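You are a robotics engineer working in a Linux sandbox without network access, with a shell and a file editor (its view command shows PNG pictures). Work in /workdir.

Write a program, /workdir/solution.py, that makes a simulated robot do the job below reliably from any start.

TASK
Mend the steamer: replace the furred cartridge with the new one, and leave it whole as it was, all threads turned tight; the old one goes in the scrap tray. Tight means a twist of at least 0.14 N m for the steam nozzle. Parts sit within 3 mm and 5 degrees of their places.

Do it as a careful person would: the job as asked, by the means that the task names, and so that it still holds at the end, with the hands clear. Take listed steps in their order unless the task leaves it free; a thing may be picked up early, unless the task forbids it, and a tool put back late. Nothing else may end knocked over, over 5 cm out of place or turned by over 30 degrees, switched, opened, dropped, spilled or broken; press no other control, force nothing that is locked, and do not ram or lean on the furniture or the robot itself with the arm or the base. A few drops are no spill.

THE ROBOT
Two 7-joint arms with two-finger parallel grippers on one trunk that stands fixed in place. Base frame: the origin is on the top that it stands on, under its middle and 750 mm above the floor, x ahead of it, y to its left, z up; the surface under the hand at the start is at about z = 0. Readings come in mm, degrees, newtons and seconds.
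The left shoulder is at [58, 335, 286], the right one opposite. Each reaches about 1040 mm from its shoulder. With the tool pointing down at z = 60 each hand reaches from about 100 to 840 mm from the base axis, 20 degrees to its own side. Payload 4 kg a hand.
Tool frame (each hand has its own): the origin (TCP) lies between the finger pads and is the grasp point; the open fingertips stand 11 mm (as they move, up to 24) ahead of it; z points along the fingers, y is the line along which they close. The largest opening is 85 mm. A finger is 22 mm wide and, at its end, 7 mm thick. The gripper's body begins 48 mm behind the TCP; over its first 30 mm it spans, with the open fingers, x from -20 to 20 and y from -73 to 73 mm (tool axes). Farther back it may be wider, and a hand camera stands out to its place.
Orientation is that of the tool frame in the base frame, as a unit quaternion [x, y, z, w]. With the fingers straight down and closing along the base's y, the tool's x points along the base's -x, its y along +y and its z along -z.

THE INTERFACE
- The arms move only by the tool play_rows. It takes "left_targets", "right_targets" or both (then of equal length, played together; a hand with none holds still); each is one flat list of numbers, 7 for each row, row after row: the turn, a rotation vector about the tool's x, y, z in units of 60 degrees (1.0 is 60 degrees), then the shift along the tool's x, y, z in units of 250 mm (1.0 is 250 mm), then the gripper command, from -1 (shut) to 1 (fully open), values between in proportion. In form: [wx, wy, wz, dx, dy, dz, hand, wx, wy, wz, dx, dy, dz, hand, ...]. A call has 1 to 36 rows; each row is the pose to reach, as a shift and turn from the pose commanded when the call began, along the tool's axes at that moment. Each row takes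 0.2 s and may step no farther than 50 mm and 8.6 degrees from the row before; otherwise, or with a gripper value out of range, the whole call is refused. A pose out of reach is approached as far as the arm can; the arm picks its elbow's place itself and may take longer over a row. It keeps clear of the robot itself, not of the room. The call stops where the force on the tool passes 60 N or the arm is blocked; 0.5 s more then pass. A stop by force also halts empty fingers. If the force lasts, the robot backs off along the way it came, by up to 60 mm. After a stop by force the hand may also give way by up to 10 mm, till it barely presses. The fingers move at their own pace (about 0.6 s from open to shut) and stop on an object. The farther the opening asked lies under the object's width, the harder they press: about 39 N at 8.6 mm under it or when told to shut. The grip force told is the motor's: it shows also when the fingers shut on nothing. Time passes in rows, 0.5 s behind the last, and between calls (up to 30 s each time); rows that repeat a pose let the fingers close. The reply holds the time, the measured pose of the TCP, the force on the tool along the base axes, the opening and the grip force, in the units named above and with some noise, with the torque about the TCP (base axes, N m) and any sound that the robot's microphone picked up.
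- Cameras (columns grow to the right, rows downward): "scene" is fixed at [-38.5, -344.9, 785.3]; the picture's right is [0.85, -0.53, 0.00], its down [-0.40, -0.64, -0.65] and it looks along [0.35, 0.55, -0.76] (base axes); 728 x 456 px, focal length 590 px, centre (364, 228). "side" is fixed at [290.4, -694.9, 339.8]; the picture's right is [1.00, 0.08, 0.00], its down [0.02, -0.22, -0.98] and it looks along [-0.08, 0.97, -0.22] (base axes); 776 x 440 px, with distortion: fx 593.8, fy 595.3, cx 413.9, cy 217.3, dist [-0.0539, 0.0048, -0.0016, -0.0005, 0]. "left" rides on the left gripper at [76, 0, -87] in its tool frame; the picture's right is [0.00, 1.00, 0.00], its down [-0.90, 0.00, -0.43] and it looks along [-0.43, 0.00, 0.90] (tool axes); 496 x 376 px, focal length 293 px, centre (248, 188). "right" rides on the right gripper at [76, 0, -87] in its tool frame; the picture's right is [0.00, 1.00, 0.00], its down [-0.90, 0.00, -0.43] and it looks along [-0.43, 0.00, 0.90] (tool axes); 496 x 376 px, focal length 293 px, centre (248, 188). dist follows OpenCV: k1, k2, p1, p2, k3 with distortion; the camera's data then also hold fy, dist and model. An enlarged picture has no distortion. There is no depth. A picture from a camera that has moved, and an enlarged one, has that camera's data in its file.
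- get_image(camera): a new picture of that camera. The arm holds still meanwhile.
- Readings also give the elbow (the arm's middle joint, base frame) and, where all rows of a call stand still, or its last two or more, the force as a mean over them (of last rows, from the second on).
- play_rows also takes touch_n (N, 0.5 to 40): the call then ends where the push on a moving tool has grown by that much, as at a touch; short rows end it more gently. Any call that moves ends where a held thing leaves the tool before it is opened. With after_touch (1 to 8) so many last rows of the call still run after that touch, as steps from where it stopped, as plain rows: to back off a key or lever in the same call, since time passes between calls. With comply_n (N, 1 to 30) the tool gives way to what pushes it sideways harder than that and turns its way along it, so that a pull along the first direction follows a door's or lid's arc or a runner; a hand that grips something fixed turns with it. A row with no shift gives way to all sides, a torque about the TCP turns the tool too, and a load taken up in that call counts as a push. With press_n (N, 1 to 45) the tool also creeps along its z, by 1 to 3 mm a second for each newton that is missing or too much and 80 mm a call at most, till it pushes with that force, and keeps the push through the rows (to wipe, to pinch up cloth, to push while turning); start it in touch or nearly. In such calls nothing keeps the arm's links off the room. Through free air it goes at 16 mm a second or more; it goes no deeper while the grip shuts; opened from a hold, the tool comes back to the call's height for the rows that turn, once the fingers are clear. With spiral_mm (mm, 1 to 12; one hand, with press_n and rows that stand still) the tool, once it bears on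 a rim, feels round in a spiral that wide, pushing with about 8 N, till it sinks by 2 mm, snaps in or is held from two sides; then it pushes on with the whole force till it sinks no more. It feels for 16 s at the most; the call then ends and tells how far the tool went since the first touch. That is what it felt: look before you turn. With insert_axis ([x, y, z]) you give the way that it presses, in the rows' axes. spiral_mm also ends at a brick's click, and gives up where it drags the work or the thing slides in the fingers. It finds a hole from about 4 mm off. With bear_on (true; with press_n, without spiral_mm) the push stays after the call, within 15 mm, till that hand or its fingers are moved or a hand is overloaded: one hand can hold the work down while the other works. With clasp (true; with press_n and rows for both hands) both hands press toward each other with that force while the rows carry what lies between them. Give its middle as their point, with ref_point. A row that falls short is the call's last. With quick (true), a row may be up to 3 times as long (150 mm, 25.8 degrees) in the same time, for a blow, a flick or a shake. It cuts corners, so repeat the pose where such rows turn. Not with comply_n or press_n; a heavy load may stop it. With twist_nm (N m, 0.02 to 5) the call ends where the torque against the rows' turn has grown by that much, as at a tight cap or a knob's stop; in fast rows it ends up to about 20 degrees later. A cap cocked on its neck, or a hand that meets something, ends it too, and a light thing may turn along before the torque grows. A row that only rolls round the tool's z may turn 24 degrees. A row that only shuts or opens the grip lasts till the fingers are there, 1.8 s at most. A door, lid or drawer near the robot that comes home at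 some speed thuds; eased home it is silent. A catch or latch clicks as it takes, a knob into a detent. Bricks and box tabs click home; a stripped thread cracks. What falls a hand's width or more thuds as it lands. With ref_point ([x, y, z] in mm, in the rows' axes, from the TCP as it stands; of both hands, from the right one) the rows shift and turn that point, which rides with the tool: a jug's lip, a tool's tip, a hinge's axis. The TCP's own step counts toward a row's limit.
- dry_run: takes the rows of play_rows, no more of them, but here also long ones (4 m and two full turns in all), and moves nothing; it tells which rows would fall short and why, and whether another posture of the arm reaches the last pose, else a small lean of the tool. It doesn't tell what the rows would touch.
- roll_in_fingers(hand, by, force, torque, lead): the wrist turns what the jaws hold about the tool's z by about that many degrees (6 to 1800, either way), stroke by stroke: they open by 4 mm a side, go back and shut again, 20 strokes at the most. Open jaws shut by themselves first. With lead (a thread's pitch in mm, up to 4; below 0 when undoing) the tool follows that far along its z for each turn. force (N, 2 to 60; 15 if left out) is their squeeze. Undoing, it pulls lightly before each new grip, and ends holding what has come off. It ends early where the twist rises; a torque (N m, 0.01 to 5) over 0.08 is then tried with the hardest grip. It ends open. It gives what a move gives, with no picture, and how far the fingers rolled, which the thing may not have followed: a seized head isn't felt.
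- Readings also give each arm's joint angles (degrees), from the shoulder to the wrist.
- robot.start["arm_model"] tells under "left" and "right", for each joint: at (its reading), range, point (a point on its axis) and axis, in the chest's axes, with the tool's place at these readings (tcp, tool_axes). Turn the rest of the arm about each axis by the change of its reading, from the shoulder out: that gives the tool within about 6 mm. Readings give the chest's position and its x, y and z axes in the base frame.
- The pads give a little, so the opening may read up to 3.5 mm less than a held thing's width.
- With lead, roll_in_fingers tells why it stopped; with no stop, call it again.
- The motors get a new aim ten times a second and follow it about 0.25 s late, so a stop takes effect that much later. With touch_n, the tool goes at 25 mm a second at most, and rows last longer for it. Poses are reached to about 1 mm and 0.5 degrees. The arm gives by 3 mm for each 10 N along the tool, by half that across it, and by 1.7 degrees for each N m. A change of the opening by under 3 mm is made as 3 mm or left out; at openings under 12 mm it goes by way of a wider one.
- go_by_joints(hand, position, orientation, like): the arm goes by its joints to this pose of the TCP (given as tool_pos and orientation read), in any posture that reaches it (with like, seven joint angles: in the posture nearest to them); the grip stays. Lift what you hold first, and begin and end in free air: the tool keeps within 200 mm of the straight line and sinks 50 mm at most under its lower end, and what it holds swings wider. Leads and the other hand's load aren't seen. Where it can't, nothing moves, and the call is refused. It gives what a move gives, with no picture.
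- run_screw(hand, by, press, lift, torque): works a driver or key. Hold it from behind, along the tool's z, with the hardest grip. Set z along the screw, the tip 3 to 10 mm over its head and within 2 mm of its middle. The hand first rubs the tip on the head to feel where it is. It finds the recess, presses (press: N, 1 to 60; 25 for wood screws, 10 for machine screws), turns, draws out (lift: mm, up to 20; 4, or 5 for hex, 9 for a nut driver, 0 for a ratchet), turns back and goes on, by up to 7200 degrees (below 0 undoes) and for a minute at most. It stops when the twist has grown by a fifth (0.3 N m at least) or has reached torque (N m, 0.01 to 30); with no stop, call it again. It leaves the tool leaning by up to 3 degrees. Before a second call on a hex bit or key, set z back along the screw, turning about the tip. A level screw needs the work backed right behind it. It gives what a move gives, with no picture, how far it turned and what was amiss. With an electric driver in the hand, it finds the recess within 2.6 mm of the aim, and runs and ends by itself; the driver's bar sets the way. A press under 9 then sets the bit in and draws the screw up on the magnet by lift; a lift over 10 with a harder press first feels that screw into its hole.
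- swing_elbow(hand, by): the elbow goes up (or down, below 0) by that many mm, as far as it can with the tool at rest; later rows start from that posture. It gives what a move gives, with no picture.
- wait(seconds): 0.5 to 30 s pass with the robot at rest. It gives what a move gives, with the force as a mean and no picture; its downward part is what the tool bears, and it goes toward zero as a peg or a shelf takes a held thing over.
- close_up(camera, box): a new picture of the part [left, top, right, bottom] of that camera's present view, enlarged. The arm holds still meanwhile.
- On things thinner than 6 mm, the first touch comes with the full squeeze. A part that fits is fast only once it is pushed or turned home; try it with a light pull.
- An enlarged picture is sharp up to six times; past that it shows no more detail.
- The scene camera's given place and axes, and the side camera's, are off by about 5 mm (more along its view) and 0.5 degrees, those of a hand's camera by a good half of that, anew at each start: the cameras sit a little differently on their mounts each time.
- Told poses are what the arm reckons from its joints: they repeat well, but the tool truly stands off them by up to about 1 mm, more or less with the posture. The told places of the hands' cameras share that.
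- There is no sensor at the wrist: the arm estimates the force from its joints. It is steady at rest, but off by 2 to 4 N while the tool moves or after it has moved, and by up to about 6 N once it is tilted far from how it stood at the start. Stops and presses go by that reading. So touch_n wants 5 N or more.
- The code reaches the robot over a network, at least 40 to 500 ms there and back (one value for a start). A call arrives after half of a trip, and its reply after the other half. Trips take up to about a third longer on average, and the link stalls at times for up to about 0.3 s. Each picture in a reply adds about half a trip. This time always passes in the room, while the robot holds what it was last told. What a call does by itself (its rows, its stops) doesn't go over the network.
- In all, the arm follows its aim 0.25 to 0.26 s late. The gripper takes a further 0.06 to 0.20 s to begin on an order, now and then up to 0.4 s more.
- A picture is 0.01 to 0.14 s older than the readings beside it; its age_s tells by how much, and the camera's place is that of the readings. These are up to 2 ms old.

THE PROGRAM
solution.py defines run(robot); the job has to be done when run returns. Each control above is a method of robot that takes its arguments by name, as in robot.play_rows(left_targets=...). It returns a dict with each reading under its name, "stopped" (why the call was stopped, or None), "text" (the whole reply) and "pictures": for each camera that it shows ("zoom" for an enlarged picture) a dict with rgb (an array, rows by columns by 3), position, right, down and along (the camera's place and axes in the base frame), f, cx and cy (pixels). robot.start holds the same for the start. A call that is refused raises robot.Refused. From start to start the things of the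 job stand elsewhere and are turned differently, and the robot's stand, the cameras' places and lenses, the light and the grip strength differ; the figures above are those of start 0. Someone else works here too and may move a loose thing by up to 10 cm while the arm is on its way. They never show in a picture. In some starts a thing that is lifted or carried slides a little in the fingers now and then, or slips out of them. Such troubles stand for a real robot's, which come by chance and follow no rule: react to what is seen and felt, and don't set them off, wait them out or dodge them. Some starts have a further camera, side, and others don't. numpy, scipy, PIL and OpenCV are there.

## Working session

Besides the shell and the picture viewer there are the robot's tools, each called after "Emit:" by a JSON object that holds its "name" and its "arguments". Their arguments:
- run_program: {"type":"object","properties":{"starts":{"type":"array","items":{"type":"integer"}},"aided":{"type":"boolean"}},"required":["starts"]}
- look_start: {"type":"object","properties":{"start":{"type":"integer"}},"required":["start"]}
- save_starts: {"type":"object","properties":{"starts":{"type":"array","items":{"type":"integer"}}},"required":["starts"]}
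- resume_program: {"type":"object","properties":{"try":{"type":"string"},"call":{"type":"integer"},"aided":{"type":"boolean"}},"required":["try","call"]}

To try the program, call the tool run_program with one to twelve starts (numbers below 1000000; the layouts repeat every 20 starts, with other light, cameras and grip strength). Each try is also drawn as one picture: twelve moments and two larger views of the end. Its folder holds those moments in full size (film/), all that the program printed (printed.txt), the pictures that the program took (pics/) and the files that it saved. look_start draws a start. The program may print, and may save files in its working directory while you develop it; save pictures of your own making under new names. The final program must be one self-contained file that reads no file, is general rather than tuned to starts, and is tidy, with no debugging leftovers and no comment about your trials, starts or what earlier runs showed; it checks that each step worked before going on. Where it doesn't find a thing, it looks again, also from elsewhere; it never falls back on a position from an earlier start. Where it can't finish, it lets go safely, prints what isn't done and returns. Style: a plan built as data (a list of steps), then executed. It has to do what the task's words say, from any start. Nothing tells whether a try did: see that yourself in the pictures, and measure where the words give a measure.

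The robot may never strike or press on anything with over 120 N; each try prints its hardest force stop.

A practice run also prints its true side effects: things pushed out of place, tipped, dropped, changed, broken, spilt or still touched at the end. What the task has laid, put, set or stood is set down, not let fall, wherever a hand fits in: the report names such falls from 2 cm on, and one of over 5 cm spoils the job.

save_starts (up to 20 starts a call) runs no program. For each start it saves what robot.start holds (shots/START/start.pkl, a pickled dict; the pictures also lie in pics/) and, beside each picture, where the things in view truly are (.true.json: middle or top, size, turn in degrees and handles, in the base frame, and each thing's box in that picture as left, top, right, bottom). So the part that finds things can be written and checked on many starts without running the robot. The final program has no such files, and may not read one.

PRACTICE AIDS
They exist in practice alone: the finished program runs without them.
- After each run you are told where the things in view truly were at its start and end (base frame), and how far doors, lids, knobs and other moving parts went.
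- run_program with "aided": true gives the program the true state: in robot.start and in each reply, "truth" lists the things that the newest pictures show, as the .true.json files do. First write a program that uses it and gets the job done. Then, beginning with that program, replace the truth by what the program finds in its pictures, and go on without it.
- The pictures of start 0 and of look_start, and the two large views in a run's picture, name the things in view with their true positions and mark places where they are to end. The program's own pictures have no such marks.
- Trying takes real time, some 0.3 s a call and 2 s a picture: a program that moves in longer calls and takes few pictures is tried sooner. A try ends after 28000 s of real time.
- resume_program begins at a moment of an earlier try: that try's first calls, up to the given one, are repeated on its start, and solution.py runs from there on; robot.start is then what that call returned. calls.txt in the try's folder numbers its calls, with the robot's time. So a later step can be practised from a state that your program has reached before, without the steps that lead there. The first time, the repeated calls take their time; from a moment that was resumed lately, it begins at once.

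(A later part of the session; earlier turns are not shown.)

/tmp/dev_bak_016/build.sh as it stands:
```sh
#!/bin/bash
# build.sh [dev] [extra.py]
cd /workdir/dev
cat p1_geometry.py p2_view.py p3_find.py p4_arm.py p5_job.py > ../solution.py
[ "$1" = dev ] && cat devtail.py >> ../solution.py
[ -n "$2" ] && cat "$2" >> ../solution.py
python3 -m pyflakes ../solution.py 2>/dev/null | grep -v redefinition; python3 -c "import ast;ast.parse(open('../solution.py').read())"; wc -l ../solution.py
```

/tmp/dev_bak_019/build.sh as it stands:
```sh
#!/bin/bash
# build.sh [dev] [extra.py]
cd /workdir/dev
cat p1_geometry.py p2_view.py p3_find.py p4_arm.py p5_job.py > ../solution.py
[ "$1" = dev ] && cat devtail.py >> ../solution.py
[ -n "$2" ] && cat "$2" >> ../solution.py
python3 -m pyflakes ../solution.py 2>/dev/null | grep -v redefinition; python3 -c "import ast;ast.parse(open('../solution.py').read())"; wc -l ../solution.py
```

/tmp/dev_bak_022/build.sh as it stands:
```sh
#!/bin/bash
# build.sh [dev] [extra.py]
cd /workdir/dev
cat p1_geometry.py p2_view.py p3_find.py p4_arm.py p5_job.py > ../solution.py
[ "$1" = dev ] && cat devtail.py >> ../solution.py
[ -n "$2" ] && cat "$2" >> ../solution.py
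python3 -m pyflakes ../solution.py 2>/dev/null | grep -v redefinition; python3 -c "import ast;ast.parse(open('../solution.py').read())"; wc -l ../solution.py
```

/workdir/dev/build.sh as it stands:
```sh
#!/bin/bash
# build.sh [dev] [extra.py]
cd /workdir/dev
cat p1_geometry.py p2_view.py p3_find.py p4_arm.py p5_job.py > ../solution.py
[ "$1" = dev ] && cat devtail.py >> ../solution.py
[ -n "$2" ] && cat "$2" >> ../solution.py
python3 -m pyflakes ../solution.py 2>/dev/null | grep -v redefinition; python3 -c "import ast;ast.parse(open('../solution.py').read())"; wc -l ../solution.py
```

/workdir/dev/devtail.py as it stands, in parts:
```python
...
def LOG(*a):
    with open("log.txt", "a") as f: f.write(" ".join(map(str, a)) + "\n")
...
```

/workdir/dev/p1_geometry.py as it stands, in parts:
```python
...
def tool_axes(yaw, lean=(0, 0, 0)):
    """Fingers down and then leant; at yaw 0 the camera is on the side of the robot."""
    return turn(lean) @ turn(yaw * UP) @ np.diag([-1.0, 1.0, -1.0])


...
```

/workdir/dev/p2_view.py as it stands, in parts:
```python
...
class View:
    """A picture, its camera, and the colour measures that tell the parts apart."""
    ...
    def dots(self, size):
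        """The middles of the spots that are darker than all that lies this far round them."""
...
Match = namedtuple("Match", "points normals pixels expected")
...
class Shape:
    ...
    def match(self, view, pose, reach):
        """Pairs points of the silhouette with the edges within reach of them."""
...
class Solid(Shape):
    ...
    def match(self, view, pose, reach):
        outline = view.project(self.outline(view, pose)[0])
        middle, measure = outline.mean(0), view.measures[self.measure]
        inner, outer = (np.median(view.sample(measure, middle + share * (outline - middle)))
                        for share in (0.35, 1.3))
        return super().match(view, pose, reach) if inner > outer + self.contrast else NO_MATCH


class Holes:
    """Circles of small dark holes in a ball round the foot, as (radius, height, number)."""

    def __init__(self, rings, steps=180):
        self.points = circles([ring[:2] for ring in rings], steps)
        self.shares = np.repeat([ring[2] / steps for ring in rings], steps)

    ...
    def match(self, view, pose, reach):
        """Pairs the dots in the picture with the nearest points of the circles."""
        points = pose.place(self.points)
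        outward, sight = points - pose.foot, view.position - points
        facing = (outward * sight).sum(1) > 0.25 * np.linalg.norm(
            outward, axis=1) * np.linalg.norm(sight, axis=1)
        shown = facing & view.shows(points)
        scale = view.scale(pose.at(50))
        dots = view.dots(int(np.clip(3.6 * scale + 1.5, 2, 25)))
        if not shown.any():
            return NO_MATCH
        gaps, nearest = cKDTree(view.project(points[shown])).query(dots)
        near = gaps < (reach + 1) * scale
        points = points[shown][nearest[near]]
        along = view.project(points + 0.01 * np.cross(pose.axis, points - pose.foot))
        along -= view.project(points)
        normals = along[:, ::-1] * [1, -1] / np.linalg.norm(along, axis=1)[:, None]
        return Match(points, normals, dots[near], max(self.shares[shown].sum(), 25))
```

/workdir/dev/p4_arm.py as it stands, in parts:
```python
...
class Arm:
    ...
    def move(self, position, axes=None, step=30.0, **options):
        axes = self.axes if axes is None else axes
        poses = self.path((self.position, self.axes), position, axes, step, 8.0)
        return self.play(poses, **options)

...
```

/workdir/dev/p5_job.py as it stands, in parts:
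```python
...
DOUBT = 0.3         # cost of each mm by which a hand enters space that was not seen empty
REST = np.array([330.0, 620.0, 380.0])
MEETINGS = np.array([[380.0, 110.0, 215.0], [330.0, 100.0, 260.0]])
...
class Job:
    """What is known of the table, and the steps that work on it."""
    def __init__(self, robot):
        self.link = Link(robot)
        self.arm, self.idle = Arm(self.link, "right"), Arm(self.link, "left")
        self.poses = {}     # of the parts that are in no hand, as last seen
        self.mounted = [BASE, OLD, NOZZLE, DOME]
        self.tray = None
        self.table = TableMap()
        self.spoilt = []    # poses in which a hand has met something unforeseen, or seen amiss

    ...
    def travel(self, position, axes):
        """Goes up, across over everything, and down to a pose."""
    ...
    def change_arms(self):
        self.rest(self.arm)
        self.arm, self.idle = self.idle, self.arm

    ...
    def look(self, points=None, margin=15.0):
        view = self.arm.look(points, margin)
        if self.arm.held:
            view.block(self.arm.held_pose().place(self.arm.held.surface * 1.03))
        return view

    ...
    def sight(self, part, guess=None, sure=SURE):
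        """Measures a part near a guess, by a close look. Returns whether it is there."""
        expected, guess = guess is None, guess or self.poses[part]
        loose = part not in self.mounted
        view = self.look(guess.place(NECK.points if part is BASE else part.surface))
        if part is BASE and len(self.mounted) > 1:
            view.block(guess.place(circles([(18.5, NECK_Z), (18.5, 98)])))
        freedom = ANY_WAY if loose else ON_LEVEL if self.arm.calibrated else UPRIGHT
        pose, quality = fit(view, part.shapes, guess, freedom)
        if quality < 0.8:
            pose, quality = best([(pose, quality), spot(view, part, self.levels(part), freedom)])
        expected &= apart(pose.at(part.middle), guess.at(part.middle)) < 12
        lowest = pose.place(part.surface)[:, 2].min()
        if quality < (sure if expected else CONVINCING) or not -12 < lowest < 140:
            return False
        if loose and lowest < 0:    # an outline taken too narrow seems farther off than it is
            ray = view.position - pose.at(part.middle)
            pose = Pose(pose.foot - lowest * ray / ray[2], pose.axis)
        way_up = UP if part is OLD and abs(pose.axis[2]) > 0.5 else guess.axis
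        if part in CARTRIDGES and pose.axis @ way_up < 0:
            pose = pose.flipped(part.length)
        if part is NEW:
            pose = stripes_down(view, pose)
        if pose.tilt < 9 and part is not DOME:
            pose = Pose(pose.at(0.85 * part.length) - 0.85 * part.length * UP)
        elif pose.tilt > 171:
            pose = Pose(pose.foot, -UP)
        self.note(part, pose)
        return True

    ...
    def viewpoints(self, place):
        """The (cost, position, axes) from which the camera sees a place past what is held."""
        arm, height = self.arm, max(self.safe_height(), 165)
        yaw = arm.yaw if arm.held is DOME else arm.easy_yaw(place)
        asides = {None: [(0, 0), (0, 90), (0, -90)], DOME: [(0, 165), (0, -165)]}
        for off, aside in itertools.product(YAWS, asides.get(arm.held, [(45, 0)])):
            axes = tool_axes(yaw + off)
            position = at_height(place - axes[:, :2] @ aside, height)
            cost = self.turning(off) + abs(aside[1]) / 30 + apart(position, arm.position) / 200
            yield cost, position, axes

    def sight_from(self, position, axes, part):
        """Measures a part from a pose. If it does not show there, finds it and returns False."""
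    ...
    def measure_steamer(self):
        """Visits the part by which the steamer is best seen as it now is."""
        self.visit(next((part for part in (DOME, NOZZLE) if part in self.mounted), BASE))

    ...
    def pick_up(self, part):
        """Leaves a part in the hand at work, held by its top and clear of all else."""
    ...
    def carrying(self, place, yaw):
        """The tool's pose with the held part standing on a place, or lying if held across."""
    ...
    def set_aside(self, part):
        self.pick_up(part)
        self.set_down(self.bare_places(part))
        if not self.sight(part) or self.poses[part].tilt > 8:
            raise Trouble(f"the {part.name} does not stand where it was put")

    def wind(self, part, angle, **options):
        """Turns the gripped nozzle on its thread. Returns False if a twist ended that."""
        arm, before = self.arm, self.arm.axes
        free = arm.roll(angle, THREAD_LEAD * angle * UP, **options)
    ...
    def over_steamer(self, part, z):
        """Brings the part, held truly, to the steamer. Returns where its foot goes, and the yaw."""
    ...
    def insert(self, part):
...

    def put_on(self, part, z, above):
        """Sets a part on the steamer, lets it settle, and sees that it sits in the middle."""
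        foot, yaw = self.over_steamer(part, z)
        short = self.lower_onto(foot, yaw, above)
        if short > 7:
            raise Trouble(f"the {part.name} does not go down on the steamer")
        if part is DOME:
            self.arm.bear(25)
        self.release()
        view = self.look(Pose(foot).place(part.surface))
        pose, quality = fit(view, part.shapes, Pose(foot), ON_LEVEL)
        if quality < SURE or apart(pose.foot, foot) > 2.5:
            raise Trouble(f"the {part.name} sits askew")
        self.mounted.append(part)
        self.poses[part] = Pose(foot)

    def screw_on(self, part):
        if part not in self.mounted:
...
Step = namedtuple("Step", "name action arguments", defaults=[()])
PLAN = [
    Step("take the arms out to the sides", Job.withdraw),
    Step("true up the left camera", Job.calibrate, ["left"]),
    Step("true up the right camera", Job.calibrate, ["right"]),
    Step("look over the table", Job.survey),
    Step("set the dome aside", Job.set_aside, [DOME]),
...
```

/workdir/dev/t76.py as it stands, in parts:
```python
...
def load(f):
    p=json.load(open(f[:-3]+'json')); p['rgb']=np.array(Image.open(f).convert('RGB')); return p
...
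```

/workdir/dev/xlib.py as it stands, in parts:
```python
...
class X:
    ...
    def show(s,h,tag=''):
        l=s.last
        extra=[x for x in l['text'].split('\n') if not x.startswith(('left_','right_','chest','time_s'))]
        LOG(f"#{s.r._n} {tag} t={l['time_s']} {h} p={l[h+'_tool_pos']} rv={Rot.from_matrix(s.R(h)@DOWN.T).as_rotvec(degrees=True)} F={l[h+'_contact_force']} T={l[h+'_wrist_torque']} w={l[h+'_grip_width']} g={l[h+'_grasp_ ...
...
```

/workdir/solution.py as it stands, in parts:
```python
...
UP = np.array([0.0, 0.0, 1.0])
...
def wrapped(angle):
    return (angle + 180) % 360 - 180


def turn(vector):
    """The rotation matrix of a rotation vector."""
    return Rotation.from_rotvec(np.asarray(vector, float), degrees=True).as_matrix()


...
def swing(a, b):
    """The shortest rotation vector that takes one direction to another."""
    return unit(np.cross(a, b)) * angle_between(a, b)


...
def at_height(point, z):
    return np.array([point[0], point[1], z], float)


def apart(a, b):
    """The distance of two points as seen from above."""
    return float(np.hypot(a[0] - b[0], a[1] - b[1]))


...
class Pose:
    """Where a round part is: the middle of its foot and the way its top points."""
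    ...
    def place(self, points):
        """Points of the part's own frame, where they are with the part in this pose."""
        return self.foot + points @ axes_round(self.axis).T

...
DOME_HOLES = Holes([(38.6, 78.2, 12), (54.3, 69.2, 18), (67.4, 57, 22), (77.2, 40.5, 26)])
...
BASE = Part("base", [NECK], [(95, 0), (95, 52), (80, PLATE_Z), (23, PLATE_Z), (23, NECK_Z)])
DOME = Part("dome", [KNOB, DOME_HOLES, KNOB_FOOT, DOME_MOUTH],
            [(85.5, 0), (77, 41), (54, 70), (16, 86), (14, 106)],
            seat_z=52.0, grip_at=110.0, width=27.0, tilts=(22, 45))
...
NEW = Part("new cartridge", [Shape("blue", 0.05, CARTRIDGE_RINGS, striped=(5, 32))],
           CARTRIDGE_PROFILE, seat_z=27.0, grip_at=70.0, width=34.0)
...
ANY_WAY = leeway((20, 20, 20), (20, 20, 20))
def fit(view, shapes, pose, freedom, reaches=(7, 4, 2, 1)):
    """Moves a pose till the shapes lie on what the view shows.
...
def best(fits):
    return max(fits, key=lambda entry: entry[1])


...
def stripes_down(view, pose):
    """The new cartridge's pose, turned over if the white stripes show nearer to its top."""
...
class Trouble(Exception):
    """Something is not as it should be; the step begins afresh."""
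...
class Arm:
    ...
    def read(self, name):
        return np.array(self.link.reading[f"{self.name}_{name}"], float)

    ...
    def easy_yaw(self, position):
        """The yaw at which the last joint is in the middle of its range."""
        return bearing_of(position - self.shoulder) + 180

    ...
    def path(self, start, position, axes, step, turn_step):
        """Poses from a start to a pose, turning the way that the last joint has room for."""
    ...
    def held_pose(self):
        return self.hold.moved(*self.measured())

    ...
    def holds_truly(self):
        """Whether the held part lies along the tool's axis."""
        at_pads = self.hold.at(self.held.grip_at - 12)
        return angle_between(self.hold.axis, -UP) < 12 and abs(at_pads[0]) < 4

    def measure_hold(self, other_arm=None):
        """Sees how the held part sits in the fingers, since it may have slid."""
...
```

View /tmp/a.png

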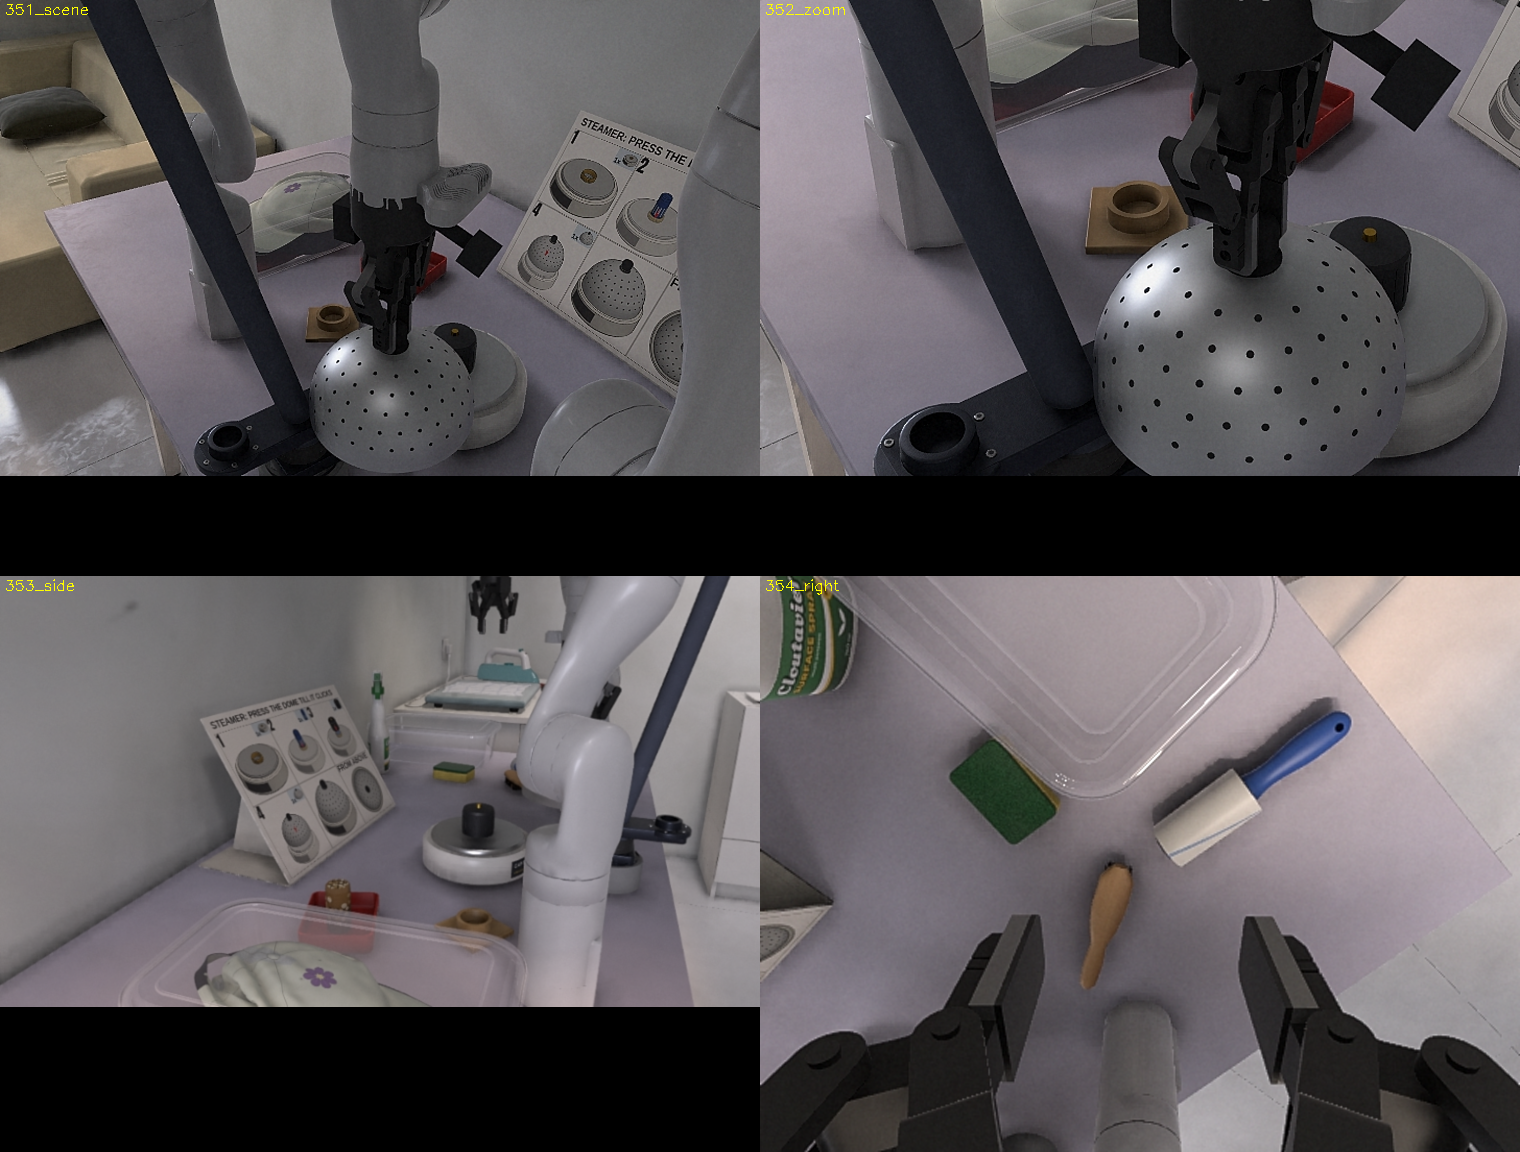

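```bash
cd /workdir && for f in p1_geometry p2_view p3_find p4_arm p5_job; do cmp dev/$f.py dev/bak046/$f.py; done; cat dev/p1_geometry.py dev/p2_view.py dev/p3_find.py dev/p4_arm.py dev/p5_job.py | cmp - /tmp/solution_clean_047.py && echo sources match
grep -n "NO_MATCH =\|^Match" -A1 dev/*.py | grep -v bak | head; grep -n "class Holes" dev/p*.py; cat dev/devtail.py; sed -n 1,60p dev/inj.py; sed -n 1310,1355p solution.py
```

```text
sources match
dev/p2_view.py:77:Match = namedtuple("Match", "points normals pixels expected")
dev/p2_view.py:78:NO_MATCH = Match(np.zeros((0, 3)), np.zeros((0, 2)), np.zeros((0, 2)), 25)
dev/p2_view.py-79-
dev/p2_view.py:144:class Holes:


# ======== development wrapper
import pickle as _pk, traceback as _tb, sys as _sys
np.set_printoptions(precision=2, suppress=True, linewidth=220)
_truth = {}
def LOG(*a):
    with open("log.txt", "a") as f: f.write(" ".join(map(str, a)) + "\n")
_rec = []
_call = Link.call
def _where():
    names = []
    f = _sys._getframe(2)
    while f and f.f_code.co_name not in ("attempt", "run"):
        names.append(f.f_code.co_name); f = f.f_back
    return ">".join(n for n in names[::-1] if n not in ("play", "_play", "<lambda>", "act", "move", "look") and not n.startswith("_"))
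def _logged(self, control, **kw):
    r = _call(self, control, **kw)
    _rec.append((control, kw, r, _where()))
    for t in r.get("truth") or []:
        if "centre" in t and "size" in t: _truth[t["name"]] = t
    if control == "dry_run": LOG(f"  dry {_where()} {r['text'][:150]}")
    elif control in ("get_image", "close_up"): LOG(f"#{self.robot._n} pic {_where()}")
    elif control != "play_rows": LOG(f"#{self.robot._n} {control} {r['text'][:600]}")
    return r
Link.call = _logged
_play0 = Arm.play
def _play(self, poses, **o):
    try: return _play0(self, poses, **o)
    finally:
        r = self.link.reading; p, R = self.measured(); yaw, lean = yaw_and_lean(R)
        extra = [x[:200] for x in r["text"].split("\n") if not x.startswith(("left_", "right_", "chest", "time_s", "left joints", "right joints"))]
        LOG(f"#{self.link.robot._n} {_rec[-1][3]} {self.name[0]} t={r['time_s']} p={p} e={p - poses[-1][0]} y={yaw:.0f} l={lean[:2]} F={self.read('contact_force')} Tz={self.read('wrist_torque')[2]} w={self.read('grip_width')} q7={self.read('joint angles')[6]:.0f} {o or ''} {extra or ''}")
Arm.play = _play
_TN = {DOME: "steam dome", NOZZLE: "steam nozzle", OLD: "furred cartridge", NEW: "new cartridge", BASE: "cap steamer"}
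def _tr(part):
    t = _truth.get(_TN[part])
    return f"TRUE c={t['centre']} tilt={t['tilt']} yaw={t['yaw']}" if t else ""
_fit0 = fit
_q = []
def fit(*a, **k):
    r = _fit0(*a, **k); _q.append(round(r[1], 2)); return r
_sight0 = Job.sight
def _sight(self, part, guess=None, **k):
    _q.clear(); ok = _sight0(self, part, guess, **k); p = self.poses.get(part)
    LOG("   SIGHT", part.name, ok, len(_q), _q[0], max(_q), *([p.at(part.length / 2), f"tilt={p.tilt:.1f}"] if ok else []), _tr(part)); return ok
Job.sight = _sight
_mh0 = Arm.measure_hold
def _mh(self, *a):
    _q.clear(); b = self.hold; r = _mh0(self, *a); p = self.held_pose()
    LOG("   HOLD", self.held.name, len(_q), max(_q), b.foot, b.axis, "->", self.hold.foot, self.hold.axis, p.at(self.held.length / 2), f"tilt={p.tilt:.1f}", _tr(self.held)); return r
Arm.measure_hold = _mh
_cm0 = camera_mount
def camera_mount(s, h):
    r = _cm0(s, h); LOG("   MOUNT", *r, _q[-4:], _tr(BASE)); return r
_sp0 = Job.press
def _sp(self, part, force):
    r = _sp0(self, part, force); LOG("   PROUD", r, _tr(part)); return r
Job.press = _sp
_ti0 = Job.tighten
def _ti(self, part):
    r = _ti0(self, part); LOG("   TWIST", round(r, 2), round(self.turn_left(part)), _tr(part)); return r
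Job.tighten = _ti
_ch0 = Job.choose
def _ch(self, choices, purpose):
    c = _ch0(self, choices, purpose); LOG("   CHOICE", purpose, c.arm.name, round(c.cost, 1), c.position, "opening", c.opening, "tilt", round(angle_between(c.axes[:, 2], -UP))); return c
Job.choose = _ch
_att0 = attempt
def attempt(name, action, *a):
    LOG("=====", name)
    def act(*a):
        try: action(*a)
        except Trouble as t: LOG("!!!!! TROUBLE", t); raise
        except Exception: LOG("!!!!! TROUBLE CRASH", _tb.format_exc()[-1500:]); raise
    return _att0(name, act, *a)
_run0 = run
def run(robot):
    try: _run0(robot)
    except Exception: print(_tb.format_exc()[-700:]); LOG(_tb.format_exc())
    finally: _pk.dump((robot.start, _rec), open("rec.pkl", "wb"))

# ======== development: let a part fall on its way
_rng = np.random.default_rng()
_DROPS = []
_init0 = Job.__init__
def _init(self, robot):
    global _job
    _init0(self, robot); _job = self
    _DROPS[:] = [list(d) for d in _choose_drops(_rng)]
    LOG("DROPS", [(d[0].name, *d[1:]) for d in _DROPS])
Job.__init__ = _init
_play1 = Arm.play
def _play_drop(self, poses, **o):
    for d in _DROPS:
        part, step, dist = d
        if self.held is part and (not o or dist < 0 and "press_n" not in o) and len(poses) > 1 and step in _where():
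            base = _job.poses[BASE].foot
            pts = [self.position] + [p for p, _ in poses]
            r = [apart(p, base) - dist for p in pts]
            if dist < 0:
                if max(apart(p, base) for p in pts) > 8: continue
                r = [p[2] - self.hold.foot[2] + dist for p in pts]
            for i in range(len(poses)):
                if r[i] * r[i + 1] <= 0 and r[i] != r[i + 1]:
                    _DROPS.remove(d)
                    s = r[i] / (r[i] - r[i + 1])
                    _play1(self, poses[:i] + [(pts[i] + s * (pts[i + 1] - pts[i]), poses[i][1])])
                    LOG("!!!!! TROUBLE INJECT", part.name, dist)
                    self.grip(min(part.width + 15, 85)); self.grip(0.0)
                    LOG("!!!!! TROUBLE INJECT did not fall")
                    return True
    return _play1(self, poses, **o)
Arm.play = _play_drop
            self.hand_over(part)

    def offers(self):
        """Poses in which the hand at work might offer the other one the top of what it holds."""
        hold, side, dome = self.arm.hold, self.idle.side, self.arm.held is DOME
        slope = np.radians(angle_between(hold.axis, -UP) / 2)
        for meeting, bearing in itertools.product(DOME_MEETINGS if dome else MEETINGS,
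                                                  (90, 120, 60, 145)):
            across, up = np.sin(slope) * level(side * bearing), np.cos(slope) * UP
            if dome:    # it has to hang under the pinch, or else it swings round in it
                pairs = [across + 0.15 * UP, -UP], [hold.axis, unit(hold.foot)]
            else:
                pairs = [across + up, across - up], [hold.axis, UP]
            yield meeting * [1, side, 1], Rotation.align_vectors(*pairs)[0].as_matrix()

    def hand_over(self, part):
        """The other hand takes a part, held across or by its rim, by its top."""
        giver, taker = self.arm, self.idle
        giver.measure_hold()
        for position, axes in self.offers():
            taken = self.end_on(part, giver.hold.moved(position, axes))
            if giver.reaches(position, axes, 0, 0) and taker.reaches(*taken, 0, HOVER):
                break
        else:
            raise Trouble("the hands cannot meet")
        self.travel(position, axes)
        position, axes = self.end_on(part, giver.held_pose())
        taker.opening = opening_for(part.width)
        taker.move(position - HOVER * axes[:, 2], axes)
        giver.measure_hold(taker if part is DOME else None)
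        position, axes = self.end_on(part, giver.held_pose())
        taker.move(position - 45 * axes[:, 2], axes)
        if not taker.feel(position):
            raise Trouble("the hands met too soon")
        taker.shut_on(part)
        taker.held, taker.hold = part, giver.held_pose().seen_from(*taker.measured())
        giver.let_go()
        self.arm, self.idle = taker, giver
        giver.move(giver.position - (70 + part.radius / 2) * giver.axes[:, 2], step=15)
        self.rest(giver)

    @staticmethod
    def end_on(part, pose):
        """The grasp from the top on a part that the other hand holds near its foot."""
        closing = unit(np.cross(pose.axis, UP))
        return pose.at(max(part.grip_at, part.length - 3)), finger_axes(-pose.axis, closing)
```

```bash
cd /workdir && python3 - <<'EOF'
def sub(f, old, new):
    s = open(f).read(); assert s.count(old) == 1, (f, old, s.count(old)); open(f, 'w').write(s.replace(old, new))
V, J = 'dev/p2_view.py', 'dev/p5_job.py'
sub(V, """    def __init__(self, rings, steps=180):
        self.points""", """    def __init__(self, rings, steps=180):
        self.rings = np.array(rings)
        self.points""")
sub(V, """        return Match(points, normals, dots[near], max(self.shares[shown].sum(), 25))
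""", '''        return Match(points, normals, dots[near], max(self.shares[shown].sum(), 25))

    def bearing(self, view, pose):
        """The way that the pattern faces, over 0 and up to 180, or None if that does not show.

        The holes of every other circle stand half a step farther round.
        """
        points = (self.match(view, pose, 1).points - pose.foot) @ turn(swing(UP, pose.axis))
        ring = np.abs(points[:, 2] - self.rings[:, [1]]).argmin(0)
        bearings = np.linspace(0, 180, 721)[1:]
        angles = np.arctan2(points[:, 1], points[:, 0]) - np.radians(bearings)[:, None]
        agreement = -np.cos(angles * self.rings[ring, 2] + np.pi * ring).sum(1) / max(len(ring), 25)
        return bearings[agreement.argmax()] if agreement.max() > 0.8 else None
''')
sub(J, """        self.tray = None
        self.table""", """        self.facing = None  # the bearing of the dome's holes before it was taken off
        self.tray = None
        self.table""")
sub(J, """        if part is NEW:
            pose = stripes_down(view, pose)
""", """        if part is NEW:
            pose = stripes_down(view, pose)
        if part is DOME and not loose:
            self.facing = DOME_HOLES.bearing(view, pose) or self.facing
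""")
sub(J, """apart(position, arm.position) / 200
""", """apart(position, arm.position) / 200
            if arm.held is DOME:
                cost += 3 * abs(position[0] - np.clip(position[0], *DOME_LANE))
""")
sub(J, """REST = np.array""", """DOME_LANE = (230.0, 400.0)  # of x; the carried dome keeps off the robot and the table's far side
REST = np.array""")
sub(J, """            self.pick_up(part)
            if self.arm.holds_truly():
                self.measure_steamer()
                self.arm.measure_hold()
            if self.arm.holds_truly():
                return at_height(self.poses[BASE].foot, z), self.arm.yaw
""", """            self.pick_up(part)
            yaw = self.arm.yaw
            if self.arm.holds_truly():
                self.measure_steamer()
                self.arm.measure_hold()
            if self.arm.holds_truly():
                return at_height(self.poses[BASE].foot, z), yaw if part is DOME else self.arm.yaw
""")
sub(J, '''    def put_on(self, part, z, above):
        """Sets a part on the steamer, lets it settle, and sees that it sits in the middle."""
        foot, yaw = self.over_steamer(part, z)
''', '''    def misturn(self, view, pose):
        """How far the dome is turned from the way that it faced, or 0 if that does not show."""
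        bearing = DOME_HOLES.bearing(view, fit(view, DOME.shapes, pose, ANY_WAY)[0])
        return wrapped(2 * (bearing - self.facing)) / 2 if bearing and self.facing else 0.0

    def face_as_before(self, place, yaw):
        """Brings the held dome to a place. Returns the yaw at which it faces as it did."""
        arm = self.arm
        for _ in range(4):
            if abs(wrapped(yaw - arm.easy_yaw(place))) > 150:
                yaw += 180
            self.travel(*self.carrying(place, yaw))
            arm.measure_hold()
            pose = arm.held_pose()
            off = self.misturn(arm.look(pose.place(DOME.surface)), pose)
            yaw = arm.yaw - off
            if abs(off) < 3:
                return yaw
        raise Trouble("the dome does not turn with the hand")

    def put_on(self, part, z, above):
        """Sets a part on the steamer, lets it settle, and sees that it sits as it should."""
        foot, yaw = self.over_steamer(part, z)
        if part is DOME:
            yaw = self.face_as_before(foot + (above + 5) * UP, yaw)
''')
sub(J, """            raise Trouble(f"the {part.name} sits askew")
        self.mounted.append(part)
""", """            raise Trouble(f"the {part.name} sits askew")
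        if part is DOME and abs(self.misturn(view, pose)) > 4:
            raise Trouble("the dome does not face the way that it did")
        self.mounted.append(part)
""")
EOF
bash dev/build.sh; awk 'length>100{print FILENAME": "FNR}' solution.py
cat > dev/t79.py <<'EOF'
"""t79.py DIR...: Holes.bearing on every close-up that shows the dome under the hand"""
import sys,glob,json; sys.path.insert(0,'/workdir')
from solution import *
from PIL import Image
from multiprocessing import Pool
def b(f):
    p=json.load(open(f[:-3]+'json')); p['rgb']=np.array(Image.open(f).convert('RGB'))
    v=View(p,np.zeros(6))
    R=np.array([p['right'],p['down'],p['along']]).T@np.array([[0,1,0],[-.9,0,-.43],[-.43,0,.9]])
    tcp=v.position-R@[76,0,-87]
    q,s=best([fit(v,DOME.shapes,Pose(at_height(tcp,z)),ANY_WAY) for z in (0,52,tcp[2]-110)])
    if s<0.75: return None
    x=DOME_HOLES.bearing(v,q)
    return f"#{f.split('/')[-1][:3]}:{x if x is None else round(x-180,1)}"
def one(d):
    fs=sorted(glob.glob(d+'/pics/*_zoom.png'))
    return d[5:]+' '+' '.join(x for x in map(b,fs[10:22]+fs[-9:]) if x)
with Pool(4) as P: print('\n'.join(P.map(one,sys.argv[1:],1)))
EOF
timeout 570 python3 dev/t79.py runs/048_start* runs/047_start*
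```

```text
1736 ../solution.py
048_start9000 #063:-103.8 #067:-103.8 #074:-103.8 #078:-104.0 #087:-104.0 #323:-104.0 #327:-104.2 #330:-103.8 #338:-104.2 #348:-104.0
048_start9101 #044:-119.8 #069:-119.8 #072:-119.8 #076:-119.8 #083:-119.8 #086:-119.8 #095:-119.8 #357:-119.5 #360:-119.5 #363:-119.5 #372:-119.5 #381:-119.5
048_start9202 #062:-37.5 #065:-37.5 #069:-37.5 #076:-37.5 #080:-37.5 #089:-37.5 #315:-37.5 #318:-37.5 #321:-37.5 #329:-37.5 #339:-37.5
048_start9303 #066:-94.0 #069:-94.0 #073:-94.0 #080:-94.2 #083:-94.2 #092:-94.0 #344:-94.2 #347:-94.2 #350:-94.5 #359:-94.5 #368:-94.2
048_start9404 #040:-54.0 #065:-54.0 #068:-54.0 #072:-54.0 #079:-54.0 #082:-54.0 #091:-54.0 #319:-53.5 #322:-53.5 #325:-53.5 #334:-53.5 #344:-53.5
048_start9505 #065:-48.5 #068:-48.5 #072:-48.5 #080:-48.5 #083:-48.5 #092:-48.2 #328:-48.5 #331:-48.5 #334:-48.2 #342:-48.5 #352:-48.2
048_start9606 #065:-102.5 #068:-102.2 #072:-102.5 #079:-102.5 #082:-102.5 #091:-102.2 #335:-102.0 #338:-101.8 #342:-102.0 #350:-107.2 #360:-107.0
048_start9707 #065:-72.5 #068:-72.5 #072:-72.5 #079:-72.5 #082:-72.5 #091:-72.5 #323:-72.5 #326:-72.5 #329:-72.5 #337:-72.8 #347:-72.5
048_start9808 #042:-127.0 #067:-127.0 #070:-127.0 #074:-127.0 #081:-127.2 #084:-127.0 #093:-127.0 #339:-127.5 #342:-127.5 #345:-127.5 #354:-127.5 #363:-127.5
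048_start9909 #043:-131.0 #068:-131.0 #071:-131.0 #075:-131.0 #082:-130.8 #085:-131.5 #094:-131.8 #344:-131.8 #347:-131.8 #350:-131.2 #359:-131.8 #368:-131.8
047_start8010 #061:-100.0 #064:-100.0 #068:-100.0 #077:-100.0 #080:-100.2 #084:-100.2 #091:-100.2 #094:-100.0 #103:-100.0 #347:-99.8 #350:-99.8 #353:-99.8 #361:-99.8 #371:-99.8
047_start8111 #061:-86.0 #064:-86.0 #068:-85.8 #075:-85.8 #078:-86.0 #087:-86.0 #331:-85.8 #334:-85.5 #338:-85.8 #346:-85.8 #356:-86.0
047_start8212 #040:-53.0 #062:-53.0 #066:-53.2 #074:-52.5 #394:-46.2 #397:-46.2 #400:-46.5 #409:-46.8 #418:-46.5
047_start8313 #065:-100.5 #068:-100.5 #072:-100.5 #079:-100.8 #083:-100.5 #092:-100.2 #365:-100.5 #377:-100.0 #380:-100.0 #388:-96.8 #398:-96.8
047_start8414 #068:-102.8 #071:-102.8 #075:-102.8 #082:-102.8 #085:-103.0 #094:-102.8 #338:-102.8 #341:-103.0 #345:-103.0 #353:-103.0 #363:-103.2
047_start8515 #066:-52.2 #069:-52.2 #073:-52.2 #082:-54.0 #086:-54.0 #089:-53.8 #095:-53.8 #099:-53.8 #366:-53.5 #369:-53.5 #372:-53.8 #381:-53.8 #390:-56.8
047_start8616 #041:-88.2 #066:-88.0 #069:-88.2 #073:-88.2 #080:-88.2 #084:-88.5 #093:-88.2 #343:-88.2 #346:-88.2 #349:-88.5 #358:-88.5 #368:-88.2
047_start8717 #065:-149.0 #068:-149.0 #072:-148.8 #079:-150.0 #084:-150.0 #093:-150.0 #320:-150.0 #323:-150.0 #326:-150.0 #335:-150.2 #345:-150.2
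047_start8818 #044:-76.5 #069:-76.5 #072:-76.5 #076:-76.8 #084:-76.5 #087:-76.8 #096:-76.5 #355:-76.0 #358:-76.0 #361:-76.2 #370:-76.2 #379:-76.0
047_start8919 #042:-69.5 #065:-69.5 #068:-69.8 #072:-69.5 #079:-69.5 #082:-69.5 #091:-69.5 #334:-69.8 #337:-69.8 #341:-69.8 #349:-69.8 #359:-69.8
```

```bash
cd /workdir && cat > dev/i6.py <<'EOF'

# ======== development: park the dome turned, put it back with either arm
_rng = np.random.default_rng()
def _spin(job):
    job.pick_up(DOME)
    a = float(_rng.choice([-1, 1]) * _rng.uniform(20, 86))
    LOG("SPIN", a)
    job.arm.move(job.arm.position, tool_axes(job.arm.yaw + a))
def _swap(job):
    if _rng.random() < 0.5: job.change_arms()
PLAN[4:] = [Step("spin", _spin), PLAN[4], Step("swap", _swap), PLAN[10], PLAN[12]]
_mt0 = Job.misturn
def _mt(self, v, p):
    r = _mt0(self, v, p); LOG("   MISTURN", r, self.facing, self.arm.name); return r
Job.misturn = _mt
EOF
bash dev/build.sh dev i6.py
```

```text
1831 ../solution.py
```

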